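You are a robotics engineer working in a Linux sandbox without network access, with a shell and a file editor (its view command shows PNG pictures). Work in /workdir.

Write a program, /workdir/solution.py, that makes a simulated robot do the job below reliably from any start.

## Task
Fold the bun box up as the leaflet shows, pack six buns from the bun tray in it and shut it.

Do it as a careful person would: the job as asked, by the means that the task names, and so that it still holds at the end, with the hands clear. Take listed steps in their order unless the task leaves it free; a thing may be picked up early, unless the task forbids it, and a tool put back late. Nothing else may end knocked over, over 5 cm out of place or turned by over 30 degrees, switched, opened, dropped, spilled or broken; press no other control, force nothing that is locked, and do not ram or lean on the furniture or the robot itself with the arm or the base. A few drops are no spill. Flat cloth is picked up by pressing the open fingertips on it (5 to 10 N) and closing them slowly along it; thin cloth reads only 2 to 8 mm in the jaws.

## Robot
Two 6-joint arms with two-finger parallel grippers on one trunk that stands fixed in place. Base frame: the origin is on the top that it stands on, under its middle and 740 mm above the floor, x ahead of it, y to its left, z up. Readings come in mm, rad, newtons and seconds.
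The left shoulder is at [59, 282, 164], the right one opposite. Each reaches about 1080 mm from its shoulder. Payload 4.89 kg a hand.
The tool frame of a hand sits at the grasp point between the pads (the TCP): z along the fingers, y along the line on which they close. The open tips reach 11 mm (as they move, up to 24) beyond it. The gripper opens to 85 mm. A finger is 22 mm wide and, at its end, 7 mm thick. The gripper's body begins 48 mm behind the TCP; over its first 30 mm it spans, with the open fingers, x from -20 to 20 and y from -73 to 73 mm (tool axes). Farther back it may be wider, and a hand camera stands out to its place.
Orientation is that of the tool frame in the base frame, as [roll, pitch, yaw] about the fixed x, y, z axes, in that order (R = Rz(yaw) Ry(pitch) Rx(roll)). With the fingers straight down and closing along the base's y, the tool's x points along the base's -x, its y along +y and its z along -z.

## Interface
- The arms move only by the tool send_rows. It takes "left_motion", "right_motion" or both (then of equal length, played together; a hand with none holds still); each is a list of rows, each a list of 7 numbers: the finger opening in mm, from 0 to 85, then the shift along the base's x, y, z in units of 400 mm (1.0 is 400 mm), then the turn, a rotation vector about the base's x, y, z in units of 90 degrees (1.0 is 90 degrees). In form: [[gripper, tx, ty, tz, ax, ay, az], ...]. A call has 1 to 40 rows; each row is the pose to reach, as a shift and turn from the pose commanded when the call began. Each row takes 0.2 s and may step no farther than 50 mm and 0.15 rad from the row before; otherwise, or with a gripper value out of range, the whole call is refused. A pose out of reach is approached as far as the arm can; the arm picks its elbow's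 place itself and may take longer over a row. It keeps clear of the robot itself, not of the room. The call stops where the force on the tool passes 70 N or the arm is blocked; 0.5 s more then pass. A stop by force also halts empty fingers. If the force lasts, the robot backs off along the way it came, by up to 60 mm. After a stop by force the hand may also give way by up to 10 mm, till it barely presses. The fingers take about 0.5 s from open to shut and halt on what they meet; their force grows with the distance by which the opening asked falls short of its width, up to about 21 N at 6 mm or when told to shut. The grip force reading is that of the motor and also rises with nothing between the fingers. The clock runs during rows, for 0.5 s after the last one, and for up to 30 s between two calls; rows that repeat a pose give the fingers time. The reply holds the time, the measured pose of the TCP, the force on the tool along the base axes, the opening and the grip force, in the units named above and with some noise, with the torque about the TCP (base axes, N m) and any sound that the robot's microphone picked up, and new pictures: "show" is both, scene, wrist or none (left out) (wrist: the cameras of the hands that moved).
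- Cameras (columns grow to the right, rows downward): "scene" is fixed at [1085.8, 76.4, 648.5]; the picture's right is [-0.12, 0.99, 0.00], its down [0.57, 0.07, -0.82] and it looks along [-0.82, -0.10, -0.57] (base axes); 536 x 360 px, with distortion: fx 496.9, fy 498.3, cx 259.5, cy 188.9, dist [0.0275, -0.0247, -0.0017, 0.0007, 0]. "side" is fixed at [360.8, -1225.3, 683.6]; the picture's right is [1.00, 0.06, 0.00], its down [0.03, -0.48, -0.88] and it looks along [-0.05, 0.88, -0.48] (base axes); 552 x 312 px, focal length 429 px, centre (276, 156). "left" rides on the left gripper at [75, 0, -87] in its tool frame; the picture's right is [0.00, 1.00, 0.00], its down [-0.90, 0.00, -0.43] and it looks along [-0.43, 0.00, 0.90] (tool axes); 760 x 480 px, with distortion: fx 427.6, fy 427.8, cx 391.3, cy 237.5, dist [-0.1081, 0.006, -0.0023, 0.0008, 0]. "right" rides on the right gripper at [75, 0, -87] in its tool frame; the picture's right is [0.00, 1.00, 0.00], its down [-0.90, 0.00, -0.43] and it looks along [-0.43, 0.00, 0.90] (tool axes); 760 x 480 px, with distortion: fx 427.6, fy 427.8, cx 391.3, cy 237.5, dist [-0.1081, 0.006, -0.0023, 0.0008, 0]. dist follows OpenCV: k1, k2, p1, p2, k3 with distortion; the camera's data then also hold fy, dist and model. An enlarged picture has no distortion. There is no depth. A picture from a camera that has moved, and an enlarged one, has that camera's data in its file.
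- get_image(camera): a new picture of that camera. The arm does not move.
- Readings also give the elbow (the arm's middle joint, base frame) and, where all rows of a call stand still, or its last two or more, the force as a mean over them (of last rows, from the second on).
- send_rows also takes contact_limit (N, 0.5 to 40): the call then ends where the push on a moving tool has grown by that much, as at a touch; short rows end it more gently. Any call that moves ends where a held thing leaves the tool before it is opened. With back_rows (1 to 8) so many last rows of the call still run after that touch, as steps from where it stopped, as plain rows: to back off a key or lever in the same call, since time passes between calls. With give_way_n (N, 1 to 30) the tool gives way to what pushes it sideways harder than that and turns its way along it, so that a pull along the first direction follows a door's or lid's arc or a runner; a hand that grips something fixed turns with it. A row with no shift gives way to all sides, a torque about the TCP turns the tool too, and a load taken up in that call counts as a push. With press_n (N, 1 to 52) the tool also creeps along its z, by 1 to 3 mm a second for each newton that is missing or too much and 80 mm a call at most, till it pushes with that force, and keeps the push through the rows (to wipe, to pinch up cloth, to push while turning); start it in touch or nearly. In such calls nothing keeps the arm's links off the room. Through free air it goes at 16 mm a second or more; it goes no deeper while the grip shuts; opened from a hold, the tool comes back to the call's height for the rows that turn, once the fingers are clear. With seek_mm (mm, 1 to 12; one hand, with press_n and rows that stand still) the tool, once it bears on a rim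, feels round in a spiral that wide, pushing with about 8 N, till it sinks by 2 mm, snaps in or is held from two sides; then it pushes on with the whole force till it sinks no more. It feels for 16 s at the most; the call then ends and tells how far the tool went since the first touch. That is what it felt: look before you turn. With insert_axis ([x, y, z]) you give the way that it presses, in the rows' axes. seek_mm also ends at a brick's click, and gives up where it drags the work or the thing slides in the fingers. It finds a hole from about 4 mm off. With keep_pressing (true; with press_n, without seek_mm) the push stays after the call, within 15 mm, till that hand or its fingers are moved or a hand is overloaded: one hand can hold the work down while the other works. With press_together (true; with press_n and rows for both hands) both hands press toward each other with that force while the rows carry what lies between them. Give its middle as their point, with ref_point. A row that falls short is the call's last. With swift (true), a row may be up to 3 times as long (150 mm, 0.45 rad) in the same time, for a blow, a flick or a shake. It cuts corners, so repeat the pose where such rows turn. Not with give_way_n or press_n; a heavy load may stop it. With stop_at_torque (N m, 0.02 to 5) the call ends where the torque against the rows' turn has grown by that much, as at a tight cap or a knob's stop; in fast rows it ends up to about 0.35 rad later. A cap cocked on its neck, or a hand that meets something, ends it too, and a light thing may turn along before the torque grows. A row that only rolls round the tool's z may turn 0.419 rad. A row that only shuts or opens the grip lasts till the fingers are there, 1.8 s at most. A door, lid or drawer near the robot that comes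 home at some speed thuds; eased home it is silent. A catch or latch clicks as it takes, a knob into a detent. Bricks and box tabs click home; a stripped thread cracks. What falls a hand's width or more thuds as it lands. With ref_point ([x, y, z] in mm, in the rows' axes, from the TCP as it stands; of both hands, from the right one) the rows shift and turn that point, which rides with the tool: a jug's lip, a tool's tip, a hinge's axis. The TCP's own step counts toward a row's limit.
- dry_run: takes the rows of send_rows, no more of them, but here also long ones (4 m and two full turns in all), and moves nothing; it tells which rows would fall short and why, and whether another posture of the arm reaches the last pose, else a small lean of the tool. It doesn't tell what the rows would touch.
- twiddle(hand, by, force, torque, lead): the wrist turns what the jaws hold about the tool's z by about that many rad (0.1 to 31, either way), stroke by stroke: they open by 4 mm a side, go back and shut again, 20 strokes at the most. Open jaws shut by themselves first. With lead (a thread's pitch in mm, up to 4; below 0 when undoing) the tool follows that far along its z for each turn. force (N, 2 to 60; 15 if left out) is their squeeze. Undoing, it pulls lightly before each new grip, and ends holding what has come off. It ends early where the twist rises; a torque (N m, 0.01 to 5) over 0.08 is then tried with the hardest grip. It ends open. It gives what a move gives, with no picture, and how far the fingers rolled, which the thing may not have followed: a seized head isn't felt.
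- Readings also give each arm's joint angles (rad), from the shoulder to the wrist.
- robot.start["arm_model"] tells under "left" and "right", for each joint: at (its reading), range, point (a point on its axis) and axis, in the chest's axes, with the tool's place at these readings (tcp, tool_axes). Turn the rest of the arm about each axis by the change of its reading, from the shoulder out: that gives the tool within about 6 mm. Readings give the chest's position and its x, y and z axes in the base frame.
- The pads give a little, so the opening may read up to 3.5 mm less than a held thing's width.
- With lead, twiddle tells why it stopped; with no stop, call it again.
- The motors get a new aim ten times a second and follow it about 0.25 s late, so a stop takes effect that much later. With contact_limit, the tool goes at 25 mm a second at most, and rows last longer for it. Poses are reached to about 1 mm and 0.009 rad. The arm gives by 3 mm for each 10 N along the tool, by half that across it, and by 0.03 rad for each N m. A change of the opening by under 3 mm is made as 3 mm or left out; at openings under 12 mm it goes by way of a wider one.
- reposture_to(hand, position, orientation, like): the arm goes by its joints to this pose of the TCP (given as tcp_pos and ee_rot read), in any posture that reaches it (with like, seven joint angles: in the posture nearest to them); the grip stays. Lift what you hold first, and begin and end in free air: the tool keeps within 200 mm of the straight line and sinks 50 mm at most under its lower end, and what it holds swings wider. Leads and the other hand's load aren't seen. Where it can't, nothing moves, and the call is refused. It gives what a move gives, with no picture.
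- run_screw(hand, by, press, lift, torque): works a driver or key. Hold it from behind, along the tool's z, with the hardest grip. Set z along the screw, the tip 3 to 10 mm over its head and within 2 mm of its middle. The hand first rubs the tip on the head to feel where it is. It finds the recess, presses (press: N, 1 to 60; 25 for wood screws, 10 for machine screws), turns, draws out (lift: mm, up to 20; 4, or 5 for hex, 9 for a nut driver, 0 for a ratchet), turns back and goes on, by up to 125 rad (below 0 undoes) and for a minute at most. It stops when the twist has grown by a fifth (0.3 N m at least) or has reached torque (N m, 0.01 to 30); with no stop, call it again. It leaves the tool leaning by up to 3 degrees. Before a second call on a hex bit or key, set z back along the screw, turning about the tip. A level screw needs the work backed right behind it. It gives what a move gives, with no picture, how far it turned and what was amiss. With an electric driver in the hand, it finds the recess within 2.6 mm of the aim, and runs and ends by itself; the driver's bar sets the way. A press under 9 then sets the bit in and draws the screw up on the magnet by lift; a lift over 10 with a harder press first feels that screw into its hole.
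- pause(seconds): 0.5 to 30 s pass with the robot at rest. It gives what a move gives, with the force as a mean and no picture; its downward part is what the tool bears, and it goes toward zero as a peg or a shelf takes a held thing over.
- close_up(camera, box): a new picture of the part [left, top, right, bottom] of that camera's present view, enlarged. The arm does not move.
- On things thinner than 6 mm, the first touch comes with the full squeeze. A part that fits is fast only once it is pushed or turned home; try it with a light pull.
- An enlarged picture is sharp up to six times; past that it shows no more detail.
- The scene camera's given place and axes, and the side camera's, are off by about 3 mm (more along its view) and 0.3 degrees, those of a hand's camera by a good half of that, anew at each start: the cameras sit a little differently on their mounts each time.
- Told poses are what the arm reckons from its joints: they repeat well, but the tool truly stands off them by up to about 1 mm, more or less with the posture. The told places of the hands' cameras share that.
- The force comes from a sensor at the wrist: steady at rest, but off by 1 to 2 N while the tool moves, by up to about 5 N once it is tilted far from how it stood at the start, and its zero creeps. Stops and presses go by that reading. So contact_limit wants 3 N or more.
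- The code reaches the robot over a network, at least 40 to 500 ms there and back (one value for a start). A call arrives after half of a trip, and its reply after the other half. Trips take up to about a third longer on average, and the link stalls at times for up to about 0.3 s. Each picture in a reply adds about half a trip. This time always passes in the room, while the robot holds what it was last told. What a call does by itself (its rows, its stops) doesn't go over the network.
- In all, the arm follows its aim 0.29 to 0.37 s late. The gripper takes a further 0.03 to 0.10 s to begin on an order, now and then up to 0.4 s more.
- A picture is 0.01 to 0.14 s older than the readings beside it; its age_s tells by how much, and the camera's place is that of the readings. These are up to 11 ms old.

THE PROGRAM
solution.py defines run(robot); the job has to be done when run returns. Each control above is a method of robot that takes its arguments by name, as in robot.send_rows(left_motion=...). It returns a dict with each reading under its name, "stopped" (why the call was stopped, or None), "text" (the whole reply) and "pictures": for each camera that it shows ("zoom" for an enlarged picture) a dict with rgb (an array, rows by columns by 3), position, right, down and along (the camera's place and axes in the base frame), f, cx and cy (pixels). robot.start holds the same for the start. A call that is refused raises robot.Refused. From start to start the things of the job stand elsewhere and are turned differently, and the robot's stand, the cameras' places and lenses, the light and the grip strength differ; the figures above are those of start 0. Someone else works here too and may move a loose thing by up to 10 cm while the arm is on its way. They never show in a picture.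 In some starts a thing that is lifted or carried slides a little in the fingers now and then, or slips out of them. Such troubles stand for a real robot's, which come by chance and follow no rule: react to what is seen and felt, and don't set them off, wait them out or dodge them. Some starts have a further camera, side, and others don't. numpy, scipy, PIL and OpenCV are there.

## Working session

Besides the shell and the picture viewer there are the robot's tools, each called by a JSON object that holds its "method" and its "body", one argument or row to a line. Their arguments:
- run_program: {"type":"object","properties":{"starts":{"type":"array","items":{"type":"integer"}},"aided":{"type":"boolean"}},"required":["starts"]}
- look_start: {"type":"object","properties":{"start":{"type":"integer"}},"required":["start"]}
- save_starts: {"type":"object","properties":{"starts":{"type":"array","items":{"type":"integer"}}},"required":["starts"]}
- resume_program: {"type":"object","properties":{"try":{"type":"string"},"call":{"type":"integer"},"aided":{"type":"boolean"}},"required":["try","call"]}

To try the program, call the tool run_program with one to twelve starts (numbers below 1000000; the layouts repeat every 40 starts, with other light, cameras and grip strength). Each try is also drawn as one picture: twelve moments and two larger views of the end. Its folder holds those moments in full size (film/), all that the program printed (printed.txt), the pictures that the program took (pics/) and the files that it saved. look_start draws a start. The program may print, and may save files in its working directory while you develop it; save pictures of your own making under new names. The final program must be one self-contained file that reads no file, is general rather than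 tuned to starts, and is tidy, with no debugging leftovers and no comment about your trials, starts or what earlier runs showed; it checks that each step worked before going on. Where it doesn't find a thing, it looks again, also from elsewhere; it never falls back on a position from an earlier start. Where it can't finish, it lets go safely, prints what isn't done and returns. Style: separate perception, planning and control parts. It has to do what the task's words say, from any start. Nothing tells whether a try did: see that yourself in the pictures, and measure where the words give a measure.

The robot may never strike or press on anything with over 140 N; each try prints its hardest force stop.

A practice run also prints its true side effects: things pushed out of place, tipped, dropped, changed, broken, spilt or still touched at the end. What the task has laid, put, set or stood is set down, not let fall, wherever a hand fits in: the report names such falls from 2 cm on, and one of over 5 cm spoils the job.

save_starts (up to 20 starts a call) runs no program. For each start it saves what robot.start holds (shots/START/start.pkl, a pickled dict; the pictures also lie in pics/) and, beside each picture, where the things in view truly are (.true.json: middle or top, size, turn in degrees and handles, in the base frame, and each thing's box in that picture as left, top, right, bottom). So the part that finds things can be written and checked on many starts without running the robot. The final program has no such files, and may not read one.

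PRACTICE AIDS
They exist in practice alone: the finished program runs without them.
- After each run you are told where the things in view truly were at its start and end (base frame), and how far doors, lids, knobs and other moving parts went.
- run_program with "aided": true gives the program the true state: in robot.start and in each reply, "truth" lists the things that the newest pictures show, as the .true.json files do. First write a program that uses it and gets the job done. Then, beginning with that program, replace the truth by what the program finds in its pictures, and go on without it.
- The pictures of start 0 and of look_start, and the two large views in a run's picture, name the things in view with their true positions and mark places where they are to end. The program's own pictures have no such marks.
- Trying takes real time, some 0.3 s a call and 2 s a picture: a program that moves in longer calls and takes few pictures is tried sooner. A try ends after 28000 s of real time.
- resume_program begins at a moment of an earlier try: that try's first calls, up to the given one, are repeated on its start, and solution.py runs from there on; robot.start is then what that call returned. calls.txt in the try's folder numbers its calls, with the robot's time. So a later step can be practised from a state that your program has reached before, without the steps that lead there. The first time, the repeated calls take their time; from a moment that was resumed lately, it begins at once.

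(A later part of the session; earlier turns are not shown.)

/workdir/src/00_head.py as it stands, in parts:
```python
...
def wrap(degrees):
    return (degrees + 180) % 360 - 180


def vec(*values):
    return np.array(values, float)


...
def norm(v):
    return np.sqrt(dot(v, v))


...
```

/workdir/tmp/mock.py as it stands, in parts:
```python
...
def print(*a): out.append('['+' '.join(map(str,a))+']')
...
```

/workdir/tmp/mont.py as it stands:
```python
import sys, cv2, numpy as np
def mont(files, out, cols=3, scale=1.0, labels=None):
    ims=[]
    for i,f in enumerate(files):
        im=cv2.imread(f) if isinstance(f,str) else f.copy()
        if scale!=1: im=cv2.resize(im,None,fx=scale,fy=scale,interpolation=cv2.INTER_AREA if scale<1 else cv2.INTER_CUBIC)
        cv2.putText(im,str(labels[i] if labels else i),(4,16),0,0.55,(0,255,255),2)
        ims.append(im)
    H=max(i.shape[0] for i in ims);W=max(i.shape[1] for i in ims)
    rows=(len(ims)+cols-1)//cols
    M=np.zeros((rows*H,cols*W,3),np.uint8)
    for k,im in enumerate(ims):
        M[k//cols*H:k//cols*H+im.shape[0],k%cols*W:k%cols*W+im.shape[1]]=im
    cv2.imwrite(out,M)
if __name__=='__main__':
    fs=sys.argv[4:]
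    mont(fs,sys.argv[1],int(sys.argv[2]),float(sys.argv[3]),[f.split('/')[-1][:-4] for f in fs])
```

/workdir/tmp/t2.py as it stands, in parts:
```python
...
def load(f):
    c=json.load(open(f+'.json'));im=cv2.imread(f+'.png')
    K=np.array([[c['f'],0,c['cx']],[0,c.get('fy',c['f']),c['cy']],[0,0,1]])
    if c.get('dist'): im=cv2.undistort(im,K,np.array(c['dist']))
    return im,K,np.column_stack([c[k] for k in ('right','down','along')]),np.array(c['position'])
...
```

```bash
cd /workdir && ls; ls runs 2>/dev/null | tail -15; cat lg; cat sum; cat mkd; cat dev/trace.py
```

```text
__pycache__
dev
last
lg
mk
mkd
pics
runs
shots
solution.py
src
start0
sum
tmp
058_start241
058_start244
058_start245
058_start247
058_start249
058_start251
058_start254
058_start256
058_start259
058_start261
058_start268
058_start270
059_start2
059_start6
060_start2
#!/usr/bin/env python3
"""./lg RUN_startN FROM TO : log lines of these calls"""
import sys,re
a,b=int(sys.argv[2]),int(sys.argv[3])
for l in open(f'/workdir/runs/{sys.argv[1]}/log.txt'):
    m=re.match(r'\[(\d+)\|(\d+)\|(\d+)\] +(.*)',l)
    if m and a<=int(m[1])<=b and 'STATE' not in l and (len(sys.argv)<5 or re.search(sys.argv[4],l)):
        t=re.sub(r' +',' ',m[4]).replace(', ',',').replace('[ ','[').replace(' ]',']').replace("'",'')
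        t=re.sub(r'stopped in row (\d+) \(\w+ hand\)',r'r\1',t);t=re.sub(r' O \[[^]]*\]',lambda o:'' if max(map(lambda x:abs(float(x)),o[0][4:-1].split(',')))<3 else ' O'+str([round(float(x)) for x in o[0][4:-1].split(',')]).replace(' ',''),t)
        print(m[1],re.sub(r'^\w+/','',t)[:230])
#!/usr/bin/env python3
"""./sum RUN : digest of each start's log"""
import sys,glob,re,itertools
for d in sorted(glob.glob(f'/workdir/runs/{sys.argv[1]}*')):
    L=open(d+'/log.txt').read().split('\n');out=[]
    for l in L:
        m=re.match(r'\[(\d+)\|(\d+)\|(\d+)\] (.*)',l);c,t=(m[1],m[4]) if m else ('',l)
        if t.startswith('PLAN '):
            n=re.match(r'PLAN (.*) (left|right) cost',t)
            out.append((c,''.join(w[0] for w in n[1].split())+(n[1][-3] if 'wing' in n[1] else n[1][1] if ' ' not in n[1] else '')+n[2][0].upper()))
        elif t.startswith('CARRY'): out.append(('','>'+t[6]))
        elif t.startswith('LGRIP'): out.append((c,'LEAF'))
        elif re.match('Trying|Giving|Not tid|Not done|DRY|.*Error|  File',t): out.append((c,'['+t.replace('Trying again: ','').replace('the ','').split('. Not done')[0][:90]+']'))
    s=[]
    for n,g in itertools.groupby(out,key=lambda x:x[1]):
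        g=list(g);s.append(n+(f'x{len(g)}' if len(g)>1 else '')+('@'+g[0][0] if g[0][0] and (n[0] in '[L' or n[:2] in('ba','bu','li') or len(sys.argv)>2) else ''))
    print('==',d.split('/')[-1][4:],L[-2][:25],' '.join(s)[:900])
#!/bin/bash
# dev build; optional: ./mkd TRY CALL  -> resume state from that try's log
cd /workdir; cat src/*.py dev/trace.py > solution.py
if [ -n "$1" ]; then echo "RESUME = $(grep -h "STATE {'call': $2," runs/$1/log.txt | head -1 | sed 's/.*STATE //')" >> solution.py; tail -1 solution.py | cut -c1-150; fi
python3 -m py_compile solution.py


# ======== development tracing
import time, builtins, pickle, traceback
_t0 = time.time(); _DRY = 1
_log = open('log.txt', 'w')
_N = {'calls': 0, 'clock': 0, 'job': None, 'truth': {}, 'looks': 0, 'pics': []}
def print(*a): builtins.print(f"[{_N['calls']}|{_N['clock']:.0f}|{time.time()-_t0:.0f}]", *a, file=_log, flush=True)
np.set_printoptions(precision=1, suppress=True, linewidth=250)
class _Robot:
    def __init__(s, robot): s.r = robot; s.start = robot.start; s.Refused = robot.Refused
    def __getattr__(s, name):
        def call(**k):
            _N['calls'] += name != 'dry_run' or _DRY
            r = getattr(s.r, name)(**k); _N['clock'] = r.get('clock', _N['clock'])
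            for t in r.get('truth', []): _N['truth'][t['name'] if t['name'] != 'bun' else ('bun', len(_N['truth']))] = t
            if name == 'dry_run' and 'short' in r['text']: print('DRY', r['text'][:250])
            if name == 'get_image': _N['pics'].append((k['camera'], r['pictures'][k['camera']]))
            if name == 'send_rows':
                h = 'left' if 'left_motion' in k else 'right'
                extra = [l for l in r['text'].split('\n') if l and not l.startswith(('left_', 'right_', 'chest', 'clock', 'left joints', 'right joints', 'stopped', 'stops so'))]
                who = [f.name for f in traceback.extract_stack()[:-1] if f.name not in ('call', 'move', 'fly', '<lambda>', 'run', '<module>', 'w')][-2:]
                p = vec(*r[h+'_tcp_pos']); j = _N['job']
                loc = to_local(j.spot, p) if j and j.spot is not None else p
                print('  ', '/'.join(who), h[0], len(k[h+'_motion']), loc, 'F', r[h+'_force'], 'O', r[other(h)+'_force'], 'g', r[h+'_finger_gap'], r[h+'_finger_force'], (r['stopped'] or '').replace('the force on the tool changed by as much as was asked', 'TOUCH').split(';')[0], ' | '.join(extra)[:250])
            return r
        return call
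def _wrap(owner, name, before=None, after=None):
    f = getattr(owner, name) if not isinstance(owner, dict) else owner[name]
    def w(*a, **k):
        if before: before(*a, **k)
        t = time.time(); r = f(*a, **k)
        if after: after(r, time.time()-t, *a, **k)
        return r
    owner.__setitem__(name, w) if isinstance(owner, dict) else setattr(owner, name, w)
def _short(n): return n[8:].replace('left', 'l').replace('right', 'r').replace(' lid ', ' ').replace('front ear', 'fe').replace('back ear', 'be')
def _views0(arms, *a): _N['truth'] = {}; _N['pics'] = []
def _views1(r, t, arms, *a):
    j = _N['job']; _N['looks'] += 1
    pics = {c: {**p, 'rgb': cv2.imencode('.png', p['rgb'])[1]} for c, p in _N['pics']}
    pickle.dump(dict(pics=pics, poses={h: tuple(arms.measured(h)) for h in HANDS}, truth=list(_N['truth'].values()), spot=j.spot, folds=j.folds, filled=j.filled, call=_N['calls']), open(f"look{_N['looks']:03d}.pkl", 'wb'))
_wrap(Arms, 'views', _views0, _views1)
def _fit(f, t, views, spot, folds, *a):
    b = _N['truth'].get('bun box'); e = ''
    if b: d = f.spot - (*b['centre'][:2], b['yaw']); d[2] = wrap(d[2]); e = f"ERR {d} tilt {b['tilt']}"
    print(f"look{_N['looks']} fit", f.spot, f'share {f.share:.2f} sd {f.error:.1f}', e, f'{t:.1f}s', {_short(n): t['now'] for n, t in _N['truth'].items() if 'now' in t and n.startswith('bun box') and abs(t['now']) > .5})
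_wrap(globals(), 'fit_box', None, _fit)
_wrap(globals(), 'shows_rather', None, lambda r, t, *a: print(f'rather {r:.2f}'))
def _plans(r, t, *a): print('PLANNED', len(r), r and not r[-1].then.stages, f'cost {sum(x.choice.cost for x in r):.0f} {t:.0f}s')
_wrap(Planner, 'plan', None, _plans)
_wrap(Job, 'carry', lambda j, hand, grip, path: print('CARRY', hand, type(grip).__name__, grip.lean, path[0], path[-1]))
def _plan(c, t, *a):
    lean = lambda w: round(float(np.degrees(np.arccos(min(1, -w.poses.R[1][2, 2])))))
    print('PLAN', c.step.name, c.hand, f'cost {c.cost:.0f} lean {lean(c.work)}', c.hold and (c.hold.poses.p[1], lean(c.hold)), c.spot)
_wrap(Job, 'get_ready', None, _plan)
def _state(j, *a):
    r = j.room; L = lambda v: np.round(v, 1).tolist()
    print('STATE', repr(dict(call=_N['calls'], spot=L(j.spot), folds={k: float(v) for k, v in j.folds.items()}, done=j.done, filled=sorted(j.filled), room=[L(r.edge), L(r.leaflet), L(r.tray), L(r.buns), L(r.home)], rest={h: [np.round(v, 4).tolist() for v in p] for h, p in j.rest.items()})))
for _n in ('next_step', 'slide_leaflet', 'tidy_up'): _wrap(Job, _n, _state)
_wrap(globals(), 'search_leaflet', None, lambda r, t, *a: print('LEAFLET', r[0], f'{r[1]:.1f} {t:.1f}s'))
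_wrap(globals(), 'search_table_edge', None, lambda r, t, *a: print('EDGE', r[0], f'{r[1]:.1f} {t:.1f}s'))
_wrap(globals(), 'search_tray', None, lambda r, t, *a: print('TRAY', r[0], np.round(r[1] * 100), _N['truth'].get('bun tray', {}).get('centre'), _N['truth'].get('bun tray', {}).get('yaw')))
_wrap(globals(), 'plan_leaflet_grip', None, lambda r, t, room, things, goal: print('LGRIP', r[0], r[1].down.p, r[1].down.R[:, 2] * 100, r[1].cost, room.leaflet, goal))
def _buns(r, t, *a):
    T = [vec(*v['centre']) for k, v in _N['truth'].items() if k[0] == 'bun']
    print('BUNS', len(r), 'of', len(T), [(np.round(b[:2]).tolist(), T and round(float(min(norm(b[:2] - x[:2]) for x in T)), 1)) for b in r])
_wrap(globals(), 'find_buns', None, _buns)
_REF = []
def _learn(c, b):
    print('LEARN', b)
    if b.bodies:
        m = distances(*b.bodies) - Caution().to_arm; i = np.unravel_index(m.argmin(), m.shape); print('   nearest', i, round(float(m.min())))
        _REF.append((str(b), [tuple(x) for x in b.bodies])); pickle.dump(_REF, open('refusals.pkl', 'wb'))
_wrap(Caution, 'learn', _learn)
def _init(r, t, j, robot):
    _N['job'] = j
    S = globals().get('RESUME')
    if S:
        _N['calls'] = S['call']; j.spot = vec(*S['spot']); j.folds, j.done, j.filled = S['folds'], S['done'], set(S['filled'])
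        edge, leaflet, tray, buns, home = S['room']
        j.room = Room(vec(*edge), vec(*leaflet), vec(*tray), [vec(*v) for v in buns], j.caution, None if home == leaflet else vec(*home))
        j.rest = {h: Pose(np.array(p), np.array(R), g) for h, (p, R, g) in S['rest'].items()}
_wrap(Job, '__init__', None, _init)
_run = run
def run(robot):
    try: _run(_Robot(robot))
    except Exception: print(traceback.format_exc())
    print('END')
```

```bash
cd /workdir && ./lg 058_start244 395 520 | cut -c1-220
```

```text
395 raise_back l 30 [-29.6 31.2 203.6] F [-0.2,-1.0,3.4] g 0.0 23.0 
397 raise_back l 16 [-30.1 230.5 194.] F [-1.0,-0.3,-0.2] g 0.0 24.5 
398 lift l 3 [-30.2 230.4 209.8] F [-0.2,-0.2,-0.4] g 0.0 24.0 
399 grip r 3 [44.6 -70.6 52.1] F [0.7,-0.3,0.5] g 36.4 0.1 
400 lift r 4 [44.6 -70.6 125.2] F [-0.5,0.6,-0.5] g 36.4 0.1 
403 look43 fit [132.4 -93.6 255.7] share 0.96 sd 1.8 ERR [-1.6 0.4 -0.3] tilt 0 0.3s {lid flap: 53.9,wall top: 85.3,r fe: 89.6,inner wall: 93.9,front wall: 89.5,r side: 90.0,lid: 9.1,l fe: 89.6}
403 look43 fit [132.4 -93.6 255.6] share 0.45 sd 1.9 ERR [-1.6 0.4 -0.4] tilt 0 0.3s {lid flap: 53.9,wall top: 85.3,r fe: 89.6,inner wall: 93.9,front wall: 89.5,r side: 90.0,lid: 9.1,l fe: 89.6}
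403 rather 0.93
403 PLAN bun right cost 40 lean 0 None [134.7 -93.7 256.]
405 travel l 11 [-343.7 284.6 219.9] F [0.2,0.2,-0.2] g 0.0 24.4 
407 travel r 12 [-211.3 120.9 124.7] F [-1.4,0.8,0.7] g 70.4 0.1 
408 BUNS 3 of 6 [([297.0,81.0],2.0),([459.0,11.0],5.4),([377.0,45.0],4.0)]
409 lower r 5 [-210. 116.5 58.] F [-0.3,0.8,1.4] g 70.4 0.1 
410 ease_down r 13 [-209.7 116.2 33.3] F [0.2,1.0,0.3] g 70.4 0.1 
411 grip r 3 [-209.9 116.2 34.] F [0.2,1.2,0.4] g 46.4 1.0 r3: the held thing left the tool 
412 grip r 1 [-210. 116.2 33.7] F [0.5,0.4,0.3] g 45.6 4.3 r1: the held thing left the tool 
413 grip r 1 [-210. 116.2 33.8] F [0.2,0.5,0.6] g 44.4 1.2 
414 lift r 4 [-209.5 116.2 99.7] F [0.1,0.4,0.3] g 44.4 1.2 
416 travel r 18 [-58.1 32.4 105.1] F [0.0,0.6,-0.2] g 44.4 1.1 
419 look45 fit [134.3 -93.2 255.7] share 0.91 sd 3.0 ERR [0.3 0.8 -0.3] tilt 0 0.2s {l be: 86.6,l side: 89.9,l wing: 92.7,back wall: 45.0,wall top: 85.3,l fe: 89.6,lid: 9.1,inner wall: 93.9}
420 lower r 5 [-58.4 31.8 49.3] F [-0.1,0.6,0.0] g 44.4 1.2 r5: the held thing left the tool 
421 lower r 1 [-58.2 31.7 49.1] F [0.0,0.7,0.1] g 44.4 1.5 
422 ease_down r 13 [-58. 32. 34.4] F [-0.1,-0.1,0.6] g 44.4 1.0 r13: TOUCH 
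423 grip r 3 [-57.9 31.9 35.6] F [-0.5,0.6,0.3] g 57.1 0.1 
424 lift r 5 [-57.9 31.9 130.4] F [-0.2,0.6,-0.4] g 57.1 0.2 
424 PLAN bun right cost 40 lean 0 None [134.7 -93.7 256.]
426 travel r 9 [-195.4 208.1 125.2] F [-0.1,-0.3,-0.4] g 70.4 0.0 
427 BUNS 2 of 6 [([381.0,47.0],2.0),([499.0,93.0],1.4)]
428 lower r 5 [-196.9 203.7 58.2] F [0.0,0.0,1.0] g 70.4 0.1 
429 ease_down r 13 [-196.8 204.5 33.6] F [0.0,0.2,0.7] g 70.4 0.1 
430 grip r 3 [-196.8 204.5 33.4] F [-0.1,0.5,0.4] g 45.2 0.4 r3: the held thing left the tool 
431 grip r 1 [-196.9 204.5 33.5] F [0.0,0.5,0.3] g 45.2 1.0 
432 lift r 4 [-196.6 204.3 99.2] F [0.5,0.3,-0.4] g 44.9 0.6 
434 travel r 17 [58.1 31.8 105.3] F [-0.3,0.8,0.0] g 44.9 0.9 
437 look47 fit [135.4 -93. 255.7] share 0.93 sd 4.1 ERR [1.4 1. -0.3] tilt 0 0.2s {r be: 87.9,r side: 90.0,r wing: 92.4,back wall: 45.0,wall top: 85.3,r fe: 89.6,lid: 9.1,inner wall: 93.9}
438 lower r 5 [57.5 31.8 48.8] F [0.4,0.5,0.4] g 45.2 1.0 
439 ease_down r 12 [57.9 32.2 34.2] F [-0.6,0.1,0.0] g 44.9 0.7 
440 grip r 3 [58. 32.3 34.2] F [-0.9,-0.1,-0.1] g 56.8 0.0 
441 lift r 5 [58.5 32. 130.1] F [0.3,0.5,-0.1] g 56.8 0.0 
441 PLAN bun right cost 40 lean 0 None [134.7 -93.7 256.]
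443 travel l 6 [-472.4 300.2 219.6] F [0.0,-0.5,-0.2] g 0.0 24.1 
445 travel r 12 [-299.2 133.2 125.2] F [-0.5,-0.1,0.6] g 70.0 0.1 
446 BUNS 1 of 6 [([335.0,167.0],3.0)]
447 lower r 5 [-301.1 129.1 57.9] F [0.1,0.7,0.9] g 70.0 0.0 
448 ease_down r 13 [-301.3 129.1 34.2] F [0.3,0.7,0.5] g 70.0 0.0 
449 grip r 3 [-301.3 129. 35.] F [0.0,0.4,3.6] g 45.2 3.4 
450 lift r 4 [-301.1 128.8 99.8] F [-0.1,-0.6,-0.9] g 45.2 2.7 
452 travel r 11 [-0.6 31.7 105.1] F [0.1,0.1,-0.4] g 45.2 2.9 
455 look49 fit [135. -93.1 255.7] share 0.95 sd 2.9 ERR [1. 0.9 -0.3] tilt 0 0.3s {back wall: 45.0,l be: 86.6,r be: 87.9,wall top: 85.3,lid: 9.1,inner wall: 93.9,l side: 89.9,r side: 90.0}
456 lower r 5 [-0.2 32.4 49.5] F [-0.2,0.1,0.2] g 45.2 2.7 
457 ease_down r 13 [0.4 32.1 33.9] F [0.3,-0.4,0.9] g 45.2 3.3 r13: TOUCH 
458 grip r 3 [0.4 32.2 33.9] F [-0.6,0.2,0.9] g 56.8 0.1 
459 lift r 5 [0.7 32.1 129.6] F [0.2,0.3,-0.3] g 56.8 0.1 
459 PLAN bun right cost 40 lean 0 None [134.7 -93.7 256.]
461 travel r 20 [-180.3 295.1 125.5] F [0.2,1.1,0.0] g 70.0 0.0 
462 BUNS 2 of 6 [([465.0,13.0],4.1),([499.0,93.0],1.4)]
463 lower r 5 [-185. 293.7 57.7] F [-0.2,0.8,0.7] g 70.0 0.1 
464 ease_down r 12 [-184.5 293.4 34.5] F [-0.2,0.1,1.1] g 70.0 0.1 
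465 grip r 3 [-184.6 293.5 35.] F [-0.7,0.3,2.9] g 45.2 3.4 
466 lift r 4 [-184.5 293.3 100.3] F [-0.2,0.5,0.0] g 45.2 3.1 
468 travel r 12 [-57.6 -22.8 104.4] F [0.6,0.7,0.0] g 45.2 2.8 
471 look51 fit [133.9 -93.4 255.7] share 0.95 sd 2.3 ERR [-0.1 0.6 -0.3] tilt 0 0.4s {l side: 89.9,l fe: 89.6,wall top: 85.3,inner wall: 93.9,front wall: 89.5,l be: 86.6,back wall: 44.9,r fe: 89.6}
472 lower r 5 [-58.5 -22.8 49.5] F [-0.6,0.8,0.3] g 45.2 2.7 
473 ease_down r 13 [-58.4 -22.9 33.9] F [0.3,1.1,2.3] g 45.2 2.9 
474 grip r 3 [-58.4 -22.9 33.8] F [0.2,0.7,1.2] g 56.8 0.0 
475 lift r 5 [-57.8 -22.8 129.8] F [0.3,0.3,0.9] g 56.8 0.0 
475 PLAN bun right cost 40 lean 0 None [134.7 -93.7 256.]
477 travel r 12 [-284.3 222.8 124.5] F [-0.8,0.6,0.5] g 70.0 0.0 
478 BUNS 1 of 6 [([417.0,131.0],3.0)]
479 lower r 5 [-287.8 218.8 58.2] F [-0.4,0.7,0.6] g 70.0 0.1 
480 ease_down r 13 [-287.6 218.7 33.9] F [-0.5,0.3,0.8] g 70.0 0.0 
481 grip r 3 [-287.6 218.8 34.5] F [-0.6,-0.2,3.1] g 45.2 3.8 
482 lift r 4 [-287.2 218.5 99.9] F [-0.5,0.4,-0.2] g 45.2 3.0 
484 travel r 14 [57.7 -22.4 104.8] F [0.3,-0.1,0.1] g 45.2 3.0 
487 look53 fit [134. -93.4 255.8] share 0.94 sd 3.3 ERR [0. 0.6 -0.2] tilt 0 0.2s {r side: 90.0,wall top: 85.3,r fe: 89.6,inner wall: 93.9,front wall: 89.5,r be: 87.9,back wall: 44.9,l fe: 89.6}
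488 lower r 5 [58.4 -23.3 49.7] F [0.7,0.8,1.0] g 45.2 2.8 
489 ease_down r 13 [58.2 -22.5 33.9] F [-0.2,0.6,0.1] g 45.2 3.2 
490 grip r 3 [58.1 -22.7 33.9] F [-0.1,0.2,0.6] g 56.8 0.1 
491 lift r 5 [58.3 -22.9 129.7] F [-0.1,0.1,-0.2] g 56.8 0.0 
491 PLAN bun right cost 40 lean 0 None [134.7 -93.7 256.]
493 travel r 16 [-268.6 312.1 124.7] F [0.4,0.1,0.5] g 70.0 0.0 
494 BUNS 1 of 6 [([501.0,95.0],3.2)]
495 lower r 5 [-273.5 309.7 58.] F [-0.4,0.5,0.5] g 70.0 0.0 
496 ease_down r 13 [-273.4 309.2 34.] F [0.5,0.6,0.5] g 70.0 0.0 
497 grip r 3 [-273.5 309.2 34.7] F [-0.4,0.0,3.1] g 45.2 3.1 
498 lift r 4 [-273.4 309. 100.] F [0.5,0.6,-0.4] g 44.9 2.8 
500 travel r 15 [0.3 -22.8 104.9] F [0.7,0.3,0.5] g 44.9 2.1 
503 look55 fit [134.1 -93. 255.7] share 0.96 sd 2.7 ERR [0.1 1. -0.3] tilt 0 0.4s {wall top: 85.3,inner wall: 93.9,front wall: 89.5,l fe: 89.6,r fe: 89.6,l side: 89.9,r side: 90.0,r be: 87.9}
504 lower r 5 [0.6 -23.1 49.5] F [0.2,-0.2,0.4] g 44.9 2.4 
505 ease_down r 13 [0.3 -23.1 34.3] F [0.2,-0.8,1.3] g 44.9 3.0 
506 grip r 3 [-0.5 -23.5 34.2] F [0.6,-0.3,1.2] g 57.6 0.1 
507 lift r 5 [0.1 -23.3 129.2] F [0.5,0.4,0.5] g 57.6 0.1 
509 travel r 5 [-32.4 -31.1 240.2] F [0.2,0.6,-0.4] g 85.2 0.1 
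512 look56 fit [134.3 -93.5 255.7] share 0.96 sd 2.5 ERR [0.3 0.5 -0.3] tilt 0 0.4s {wall top: 85.3,inner wall: 93.9,l fe: 89.6,front wall: 89.5,l wing: 92.7,l side: 89.9,lid flap: 53.9,lid: 9.1}
512 BUNS 6 of 18 [([129.0,-31.0],3.2),([97.0,-143.0],4.5),([111.0,-87.0],5.0),([151.0,-155.0],4.5),([167.0,-99.0],5.0),([179.0,-45.0],2.8)]
512 PLAN lid right cost 44 lean 0 (array([-10.1,135.9,59.8]),38) [134.7 -93.7 256.]
514 travel l 19 [-285.5 127.7 220.1] F [0.6,0.2,-0.3] g 0.0 24.6 
516 travel r 29 [-0.1 170.8 265.1] F [-0.1,1.5,1.3] g 85.2 0.1 
519 look57 fit [132.5 -93.7 255.6] share 0.96 sd 2.9 ERR [-1.5 0.3 -0.4] tilt 0 0.4s {lid flap: 53.9,lid: 9.1,l wing: 92.7,r wing: 92.4,back wall: 44.9,l be: 86.6,r be: 87.9}
```

```bash
cd /workdir && ls runs/058_start244 | grep -v look | head -30; ls runs/058_start244/film; cat runs/058_start244/printed.txt | head; grep -n "" runs/058_start244/calls.txt | sed -n 405,435p | cut -c1-260; for d in runs/058_start*; do echo $d; grep -A0 "take_bun/grip" $d/log.txt | sed -E 's/.*\] +F/F/' | sed -E 's/O \[[^]]*\]//' | cut -c1-100 | tr '\n' '|'; echo; done
```

```text
calls.txt
film
film.png
log.txt
pics
printed.txt
solution.py
00_0s.png
01_88s.png
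02_171s.png
03_276s.png
04_414s.png
05_496s.png
06_552s.png
07_640s.png
08_768s.png
09_873s.png
10_924s.png
11_996s.png
405:405 748.9 s send_rows
406:406 749.0 s dry_run
407:407 752.1 s send_rows
408:408 752.2 s get_image
409:409 754.4 s send_rows
410:410 757.8 s send_rows
411:411 759.3 s send_rows
412:412 760.4 s send_rows
413:413 761.3 s send_rows
414:414 762.8 s send_rows
415:415 763.1 s dry_run
416:416 767.4 s send_rows
417:417 767.5 s get_image
418:418 767.7 s get_image
419:419 767.9 s get_image
420:420 769.8 s send_rows
421:421 770.7 s send_rows
422:422 774.2 s send_rows
423:423 775.8 s send_rows
424:424 777.5 s send_rows
425:425 777.9 s dry_run
426:426 780.4 s send_rows
427:427 780.5 s get_image
428:428 782.7 s send_rows
429:429 786.0 s send_rows
430:430 787.9 s send_rows
431:431 788.8 s send_rows
432:432 790.4 s send_rows
433:433 790.6 s dry_run
434:434 794.8 s send_rows
435:435 794.8 s get_image
runs/058_start241
F [-0.9, 1.1, 3.0]  g 45.3 3.6  |--|F [-1.0, 0.4, 2.3]  g 45.3 2.7  |--|F [-0.8, 0.7, 2.3]  g 45.3 3.0  |--|F [-0.5, 0.9, 2.3]  g 45.3 2.4  |--|F [-0.9, 0.1, 4.0]  g 45.3 3.9  |--|F [-0.7, 0.8, 2.6]  g 45.6 3.7  |
runs/058_start244
F [0.2, 1.2, 0.4]  g 46.4 1.0 stopped in row 3 (right hand): the held thing left the tool |F [0.5, 0.4, 0.3]  g 45.6 4.3 stopped in row 1 (right hand): the held thing left the tool |F [0.2, 0.5, 0.6]  g 44.4 1.2  |--|F [-0.1, 0.5, 0.4]  g 45.2 0.4 stopped in row 3 (right hand): the held thing left the tool |F [0.0, 0.5, 0.3]  g 45.2 1.0  |--|F [0.0, 0.4, 3.6]  g 45.2 3.4  |--|F [-0.7, 0.3, 2.9]  g 45.2 3.4  |--|F [-0.6, -0.2, 3.1]  g 45.2 3.8  |--|F [-0.4, 0.0, 3.1]  g 45.2 3.1  |
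runs/058_start245

runs/058_start247
F [0.3, 0.4, 2.2]  g 45.1 2.8  |--|F [0.4, -0.8, 3.0]  g 45.5 3.8  |--|F [-0.2, 0.4, 1.5]  g 45.5 2.4  |--|F [0.9, -0.4, 1.1]  g 45.5 3.4  |--|F [0.3, -0.2, 1.4]  g 45.5 2.5  |--|F [0.9, 0.0, 1.8]  g 45.5 2.7  |
runs/058_start249
F [1.0, 0.4, 1.6]  g 45.1 2.8  |--|F [0.5, 1.0, 2.5]  g 44.9 2.6  |--|F [1.6, 0.5, 2.9]  g 45.1 3.7  |--|F [0.8, 0.3, 1.3]  g 44.9 2.8  |--|F [1.1, 0.6, 2.4]  g 45.6 3.3  |--|F [1.1, 1.0, 2.4]  g 44.9 2.3  |
runs/058_start251

runs/058_start254
F [-0.5, -0.7, 3.3]  g 45.9 3.0  |--|F [-0.5, -0.6, 2.4]  g 45.1 1.9  |--|F [-0.6, -0.1, 3.0]  g 45.1 2.3  |--|F [-0.9, -0.4, 3.9]  g 45.5 3.5  |--|F [-0.7, -0.5, 2.2]  g 45.1 2.6  |--|F [-1.2, 0.4, 4.3]  g 45.5 3.2  |--|F [-0.7, -0.4, 4.1]  g 45.5 3.1  |
runs/058_start256
F [0.3, 0.5, 1.7]  g 45.5 3.2  |--|F [-0.1, 0.1, 1.7]  g 45.2 2.7  |--|F [0.6, -0.1, 1.1]  g 45.2 2.3  |--|F [0.0, -0.4, 0.1]  g 45.5 3.2  |--|F [-0.1, 0.1, -0.1]  g 45.2 2.8  |--|F [0.4, 0.1, 1.3]  g 45.2 2.9  |--|F [-0.3, -1.1, 1.9]  g 45.2 3.0  |
runs/058_start259

runs/058_start261
F [-0.2, 0.1, 1.4]  g 46.4 7.6 stopped in row 3 (right hand): the held thing left the tool |F [-0.3, -0.2, 0.5]  g 54.1 0.1  |--|F [-0.2, -0.8, 0.6]  g 47.3 6.6 stopped in row 3 (right hand): the held thing left the tool |F [-0.2, -0.4, 0.7]  g 46.4 6.1 stopped in row 1 (right hand): the held thing left the tool |F [0.1, -0.6, 1.2]  g 46.1 3.9 stopped in row 1 (right hand): the held thing left the tool |F [-0.2, -0.3, 0.9]  g 45.2 1.5  |--|F [-0.4, -0.3, 1.9]  g 46.8 9.2 stopped in row 3 (right hand): the held thing left the tool |F [-0.2, 0.2, 1.7]  g 46.8 8.4 stopped in row 1 (right hand): the held thing left the tool |F [0.1, 0.1, 1.0]  g 47.3 6.2 stopped in row 1 (right hand): the held thing left the tool |F [0.3,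 -0.3, 0.4]  g 46.1 6.2 stopped in row 1 (right hand): the held thing left the tool |F [0.0, -0.5, 1.3]  g 45.6 1.6 stopped in row 1 (right hand): the held thing left the tool |F [-0.4, -0.4, 1.5]  g 46.4 5.1 stopped in row 1 (right hand): the held thing left the tool |F [-0.3, -0.2, 1.4]  g 45.2 2.2  |--|F [-0.2, 0.1, 3.7]  g 45.2 3.6  |--|F [-0.3, 0.1, 3.3]  g 44.9 3.5  |--|F [-0.1, -0.2, 1.0]  g 47.3 6.4 stopped in row 3 (right hand): the held thing left the tool |F [0.0, -0.5, 2.8]  g 46.8 5.0 stopped in row 1 (right hand): the held thing left the tool |F [-0.3, -0.5, 0.9]  g 48.5 7.8 stopped in row 1 (right hand): the held thing left the tool |F [-0.6, -0.2, 0.8]  g 47.6 9.8 stopped in row 1 (right hand): the held thing left the tool |F [0.1, 0.1, 0.7]  g 46.1 7.4 stopped in row 1 (right hand): the held thing left the tool |F [0.0, -0.3, 1.1]  g 46.4 4.8 stopped in row 1 (right hand): the held thing left the tool |F [0.4, 0.3, 1.5]  g 45.2 3.0  |--|F [0.1, 0.0, 2.8]  g 45.2 2.3  |
runs/058_start268

runs/058_start270
F [1.2, -0.8, 3.3]  g 45.6 3.6  |--|F [1.0, 0.2, 2.3]  g 45.6 3.1  |--|F [0.6, -0.6, 2.8]  g 45.6 3.6  |--|F [0.3, -0.4, 2.6]  g 45.6 3.6  |--|F [0.6, -0.6, 2.8]  g 45.6 3.7  |--|F [0.7, -0.7, 2.9]  g 45.6 2.8  |
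```

```bash
cd /workdir && cat tmp/sl.py; cat tmp/L.py; python3 tmp/sl.py tmp/o.png 0.9 058_start244@44:r 058_start244@46:r 058_start244@48:r 058_start244@56:r
```

```text
import sys
exec(open('/workdir/tmp/L.py').read())
sys.path.insert(0,'/workdir/tmp')
from mont import mont
# usage: sl.py out.png scale file:cam ...
ims=[];labs=[]
for a in sys.argv[3:]:
    f,c=a.split(':');r,n=f.split('@')
    V,D=look(f'/workdir/runs/{r}/look{int(n):03d}.pkl')
    for v in V:
        if v.name[0] in c: ims.append(v.rgb[...,::-1].copy());labs.append(f'{r[4:]}@{n} {v.name}')
mont(ims,sys.argv[1],2,float(sys.argv[2]),labs)
exec(open('/workdir/tmp/P.py').read())
def look(f):
    D=pickle.load(open(f,'rb'));A={h:Arm(h,Pose(*D['poses'][h])).body for h in HANDS};V=[]
    for c,p in D['pics'].items():
        p={**p,'rgb':cv2.imdecode(p['rgb'],1)}
        B=join(MAST,*PEDESTAL.values(),*[some(A[h],np.r_[:WRIST,HAND+3:13]) if h==c else A[h] for h in HANDS])
        v=View(p,B,1.5 if c in HANDS else 4);v.name=c;K=np.diag([*v.focal,1]);K[:2,2]=v.centre
        v.rgb=cv2.undistort(p['rgb'],K,vec(*p['dist'])) if p.get('dist') is not None else p['rgb'];V.append(v)
    return V,D
```

View /workdir/tmp/o.png

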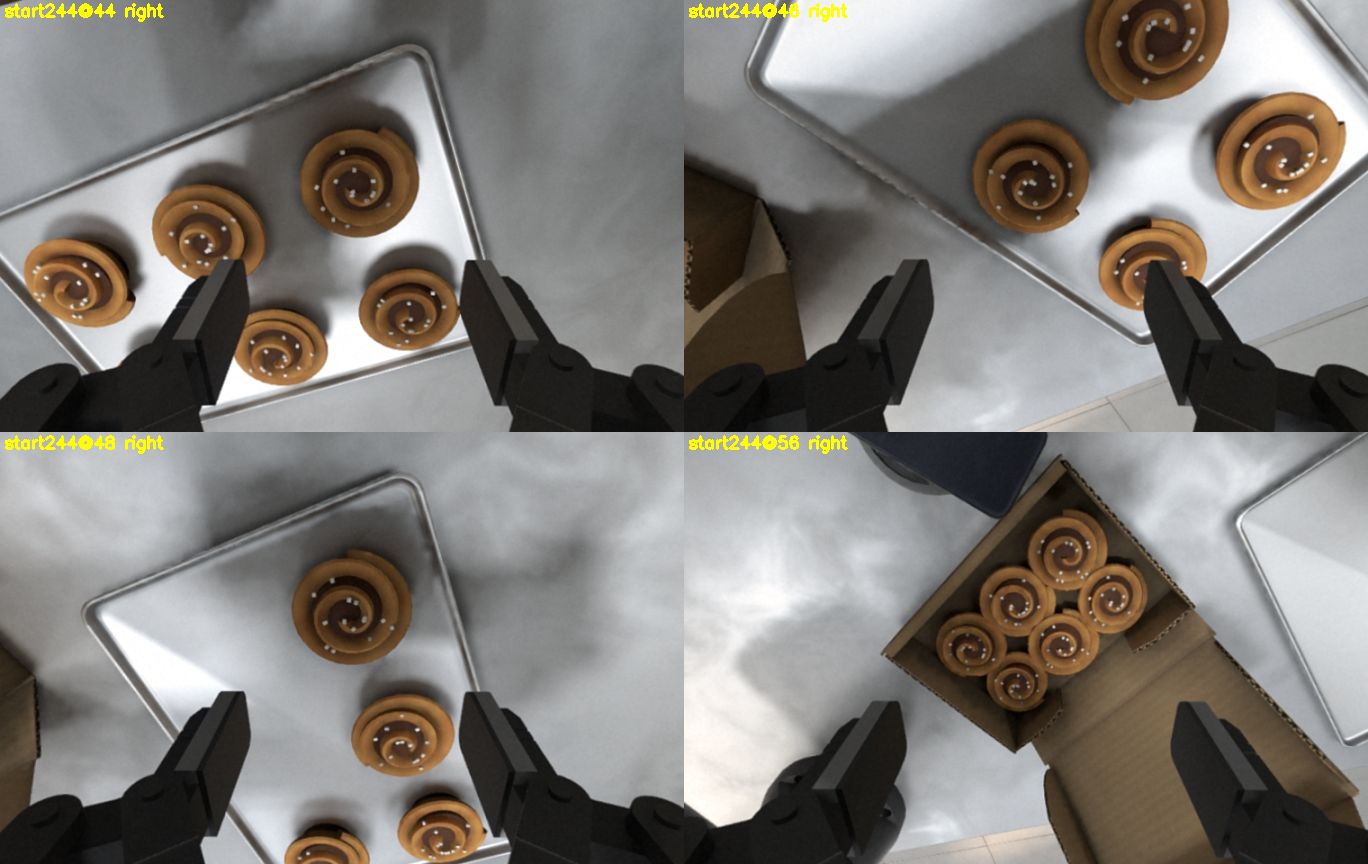

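```bash
cd /workdir && grep -n "PLAN bun" runs/058_start261/log.txt | head -3; ./lg 058_start261 440 640 'take_bun|grip|BUNS|lift|Trying|ease_down' | cut -c1-170 | head -90
```

```text
277:[346|806|1601] PLAN bun right cost 115 lean 0 None [ 342.4 -103.4   79. ]
308:[387|869|1662] PLAN bun right cost 120 lean 0 None [ 362.8 -119.    57.2]
326:[408|908|1692] PLAN bun right cost 120 lean 0 None [ 362.8 -119.    57.2]
443 lower r 5 [0.3 32. 49.6] F [-0.2,0.1,0.6] g 45.2 2.9 
444 ease_down r 13 [-0.4 31.8 34.5] F [-0.1,0.0,1.2] g 45.2 3.5 
445 grip r 3 [-0.5 32. 33.4] F [0.3,-0.1,0.3] g 56.8 0.1 
446 lift r 5 [-0.1 31.7 130.1] F [0.1,0.0,0.1] g 56.8 0.2 
448 travel r 10 [297.3 -0.7 124.3] F [-0.4,-0.2,0.4] g 69.5 0.0 
449 BUNS 2 of 6 [([529.0,133.0],3.0),([471.0,245.0],2.8)]
450 lower r 5 [299.9 -6.7 58.4] F [-0.2,-0.5,0.5] g 69.5 0.1 
451 ease_down r 13 [299.7 -6.2 34.1] F [-0.2,0.0,0.3] g 69.5 0.0 
452 grip r 3 [299.8 -6.1 34.7] F [-0.3,0.1,3.3] g 44.9 3.5 
453 lift r 4 [300.1 -6.2 99.9] F [-0.5,-0.2,-0.5] g 44.9 2.8 
459 lower r 5 [-58.6 -23.1 49.4] F [0.3,-0.2,0.6] g 44.9 2.6 
460 ease_down r 13 [-57.7 -22.9 33.9] F [-0.2,0.1,0.5] g 44.9 2.6 
461 grip r 3 [-57.6 -22.8 34.1] F [0.0,-0.3,0.9] g 57.6 0.1 
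462 lift r 5 [-57.8 -22.6 129.6] F [-0.3,-0.1,-0.1] g 57.6 0.1 
464 travel l 9 [657.9 205.9 219.8] F [0.5,-1.8,1.4] g 36.0 0.1 
466 travel r 14 [361.7 109.4 125.2] F [0.3,-0.7,0.5] g 70.4 0.1 
467 BUNS 1 of 6 [([471.0,247.0],2.0)]
468 lower r 5 [364.7 103.8 58.1] F [-0.1,0.1,0.1] g 70.4 0.0 
469 ease_down r 13 [364.4 103.8 34.2] F [0.3,-0.1,0.7] g 70.4 0.2 
470 grip r 3 [364.5 103.9 33.9] F [-0.1,-0.2,1.0] g 47.3 6.4 r3: the held thing left the tool 
471 grip r 1 [364.5 103.9 34.3] F [0.0,-0.5,2.8] g 46.8 5.0 r1: the held thing left the tool 
472 grip r 1 [364.5 103.4 33.6] F [-0.3,-0.5,0.9] g 48.5 7.8 r1: the held thing left the tool 
473 grip r 1 [364.5 104.7 34.1] F [-0.6,-0.2,0.8] g 47.6 9.8 r1: the held thing left the tool 
474 grip r 1 [364.5 104.8 33.9] F [0.1,0.1,0.7] g 46.1 7.4 r1: the held thing left the tool 
475 grip r 1 [364.5 104.8 34.3] F [0.0,-0.3,1.1] g 46.4 4.8 r1: the held thing left the tool 
476 grip r 1 [364.5 104.8 34.6] F [0.4,0.3,1.5] g 45.2 3.0 
477 lift r 4 [364.8 104.4 99.7] F [0.2,-0.1,-0.4] g 44.9 2.9 
483 lower r 5 [58.3 -22.9 49.1] F [0.2,0.2,0.6] g 44.9 3.3 
484 ease_down r 13 [58.6 -22.8 33.8] F [0.0,0.3,1.0] g 44.9 2.8 
485 grip r 3 [58.6 -22.8 33.8] F [0.3,0.2,0.6] g 57.6 0.1 
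486 lift r 5 [58.7 -22.7 129.7] F [0.4,-0.2,-0.2] g 57.6 0.1 
488 travel r 11 [380.3 21.7 124.7] F [0.1,-0.8,0.3] g 70.7 0.0 
489 BUNS 1 of 6 [([555.0,219.0],1.0)]
490 lower r 5 [385.7 17.4 58.8] F [-0.3,0.3,0.3] g 70.7 0.0 
491 ease_down r 13 [385.5 17.5 33.7] F [0.1,0.2,1.3] g 70.7 0.1 
492 grip r 3 [385.4 17.5 34.1] F [0.1,0.0,2.8] g 45.2 2.3 
493 lift r 4 [385.3 18.2 99.4] F [0.3,0.3,-0.1] g 45.2 2.1 
499 lower r 5 [0.3 -23.3 48.9] F [0.6,0.1,0.6] g 45.2 2.0 
500 ease_down r 13 [-0.8 -22.9 34.] F [-0.1,-0.4,0.4] g 45.2 2.3 
501 grip r 3 [0.3 -23.3 34.1] F [0.3,-0.2,0.5] g 56.8 0.0 
502 lift r 5 [-0.1 -23. 129.7] F [0.3,0.2,0.1] g 56.8 0.0 
507 BUNS 6 of 18 [([353.0,-179.0],3.2),([305.0,-151.0],3.0),([415.0,-79.0],1.4),([369.0,-51.0],2.2),([385.0,-129.0],2.0),([337.0,-101.0],1.4)]
516 grip l 3 [99.5 -0.3 59.7] F [0.3,-1.3,1.6] g 2.7 15.8 
518 grip l 3 [67.3 14.3 59.6] F [0.7,-1.1,1.5] g 36.0 0.0 
519 lift l 4 [67. 14.5 124.7] F [0.5,-1.5,1.0] g 36.0 0.0 
549 lift l 5 [0.4 111.9 149.9] F [-1.3,-1.0,2.0] g 0.0 15.9 
550 lift r 5 [-0.5 -53.5 174.] F [-0.1,0.6,0.2] g 85.2 0.1 
554 grip r 3 [0.5 -33.9 174.4] F [0.0,0.6,-0.1] g 85.2 0.1 
```

```bash
cd /workdir && ./lg 058_start261 346 440 'grip|BUNS|lift|Trying|ease_down|lower|PLAN' | cut -c1-170 | head -70; python3 - <<'E'
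exec(open('/workdir/tmp/L.py').read())
import glob
for run in ('058_start244','058_start261','058_start270'):
    for f in sorted(glob.glob(f'/workdir/runs/{run}/look*.pkl')):
        D=pickle.load(open(f,'rb'))
        if len(D['pics'])==1:
            h=list(D['pics'])[0];p,R,g=D['poses'][h]
            B=[t for t in D['truth'] if t['name']=='bun']
            b=min(B,key=lambda t:norm(vec(*t['centre'])[:2]-p[:2]))
            yawh=np.degrees(np.arctan2(R[1,1],R[0,1]))
            print(run,D['call'],b,'closing yaw',round(yawh), 'rel', round(wrap(yawh-b['yaw'])))
E
```

```text
346 PLAN bun right cost 115 lean 0 None [342.4 -103.4 79.]
351 BUNS 3 of 6 [([415.0,77.0],2.8),([527.0,133.0],1.0),([471.0,247.0],3.2)]
352 lower r 5 [188.2 -38.8 57.4] F [0.2,-0.1,1.1] g 70.4 0.0 
353 ease_down r 12 [188.1 -39.2 34.1] F [-0.2,0.4,0.7] g 70.4 0.1 
354 grip r 3 [188.2 -38.9 34.3] F [-0.2,0.1,1.4] g 46.4 7.6 r3: the held thing left the tool 
355 grip r 1 [188.2 -38.9 34.1] F [-0.3,-0.2,0.5] g 54.1 0.1 
355 Trying again: the jaws did not get the bun.
356 grip l 3 [431.1 -10.7 220.3] F [0.3,-0.5,1.5] g 47.9 0.0 r3: the held thing left the tool 
357 grip l 1 [431.1 -10.7 220.3] F [0.3,-0.9,1.1] g 47.9 0.0 
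358 grip r 3 [188.1 -38.8 34.] F [-0.4,0.1,0.9] g 58.0 0.2 
359 lift r 5 [188. -38.5 129.9] F [0.1,-0.1,0.2] g 58.0 0.0 
367 BUNS 0 of 18 []
372 BUNS 6 of 18 [([411.0,77.0],4.0),([495.0,49.0],4.5),([437.0,159.0],4.5),([465.0,247.0],3.2),([523.0,133.0],3.0),([549.0,217.0],5.4)]
372 PLANNED 2 True cost 255 3s
380 lower l 5 [98.9 -0.4 60.7] F [0.0,-1.1,1.7] g 36.0 0.1 
381 grip l 3 [98.8 -0.4 60.5] F [-0.1,-2.5,1.6] g 3.2 15.1 
383 grip l 3 [55. 19.9 59.5] F [-0.2,-1.3,1.3] g 36.0 0.1 
384 lift l 4 [54.8 19.9 124.7] F [0.2,-0.4,1.3] g 36.0 0.1 
387 PLAN bun right cost 120 lean 0 None [362.8 -119. 57.2]
392 BUNS 3 of 6 [([527.0,131.0],2.2),([415.0,77.0],0.0),([499.0,47.0],1.0)]
393 lower r 5 [191.9 60.2 57.6] F [0.0,-0.1,1.1] g 70.0 0.0 
394 ease_down r 12 [191.3 60.7 33.9] F [0.5,-0.3,0.7] g 70.0 0.1 
395 grip r 3 [191.3 60.7 34.3] F [-0.2,-0.8,0.6] g 47.3 6.6 r3: the held thing left the tool 
396 grip r 1 [191.9 60.5 33.7] F [-0.2,-0.4,0.7] g 46.4 6.1 r1: the held thing left the tool 
397 grip r 1 [191.9 60.5 34.1] F [0.1,-0.6,1.2] g 46.1 3.9 r1: the held thing left the tool 
398 grip r 1 [191.9 60.6 34.2] F [-0.2,-0.3,0.9] g 45.2 1.5 
399 lift r 4 [191.9 60.6 99.7] F [-0.1,-0.2,-0.2] g 44.9 2.1 
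405 lower r 5 [-57.7 32.2 49.] F [0.2,-0.3,0.4] g 44.9 2.5 
406 ease_down r 13 [-58.5 32.1 34.] F [0.0,-0.3,0.8] g 44.9 2.6 
407 grip r 3 [-58.6 32.2 33.9] F [-0.1,-0.1,1.1] g 56.8 0.1 
408 lift r 5 [-59. 32.4 129.5] F [-0.2,-0.2,0.1] g 56.8 0.1 
408 PLAN bun right cost 120 lean 0 None [362.8 -119. 57.2]
411 BUNS 2 of 6 [([499.0,47.0],1.0),([443.0,159.0],2.8)]
412 lower r 5 [210.9 -27.8 57.7] F [-0.1,-0.1,0.9] g 69.5 0.0 
413 ease_down r 12 [210.7 -27.6 34.1] F [0.0,0.2,0.3] g 69.5 0.1 
414 grip r 3 [210.6 -27.7 33.8] F [-0.4,-0.3,1.9] g 46.8 9.2 r3: the held thing left the tool 
415 grip r 1 [210.7 -27.7 34.4] F [-0.2,0.2,1.7] g 46.8 8.4 r1: the held thing left the tool 
416 grip r 1 [210.8 -27.6 33.9] F [0.1,0.1,1.0] g 47.3 6.2 r1: the held thing left the tool 
417 grip r 1 [210.5 -27.5 34.1] F [0.3,-0.3,0.4] g 46.1 6.2 r1: the held thing left the tool 
418 grip r 1 [210.5 -27.5 33.7] F [0.0,-0.5,1.3] g 45.6 1.6 r1: the held thing left the tool 
419 grip r 1 [211.3 -27.9 34.] F [-0.4,-0.4,1.5] g 46.4 5.1 r1: the held thing left the tool 
420 grip r 1 [211.3 -27.9 34.2] F [-0.3,-0.2,1.4] g 45.2 2.2 
421 lift r 4 [211. -27.9 99.6] F [0.0,-0.5,-0.6] g 45.2 2.3 
427 lower r 5 [58.2 31.6 48.9] F [0.2,-0.6,0.3] g 45.2 2.1 
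428 ease_down r 13 [57.8 31.8 33.5] F [-0.5,-0.1,0.4] g 45.2 2.2 
429 grip r 3 [57.8 31.8 33.4] F [0.0,0.2,0.5] g 56.8 0.1 
430 lift r 5 [57.5 31.8 129.7] F [-0.4,-0.2,0.5] g 56.8 0.0 
430 PLAN bun right cost 120 lean 0 None [362.8 -119. 57.2]
433 BUNS 2 of 6 [([555.0,219.0],1.0),([441.0,161.0],0.0)]
434 lower r 5 [275.4 83.2 58.] F [0.1,-0.2,0.7] g 70.7 0.0 
435 ease_down r 13 [275.9 83.7 34.2] F [0.1,0.1,1.0] g 70.7 0.1 
436 grip r 3 [276. 83.8 35.1] F [-0.2,0.1,3.7] g 45.2 3.6 
437 lift r 4 [275.5 83.8 100.1] F [-0.1,-0.4,-0.1] g 45.2 3.4 Traceback (most recent call last):
  File "<stdin>", line 7, in <module>
KeyError: 'scene'
```

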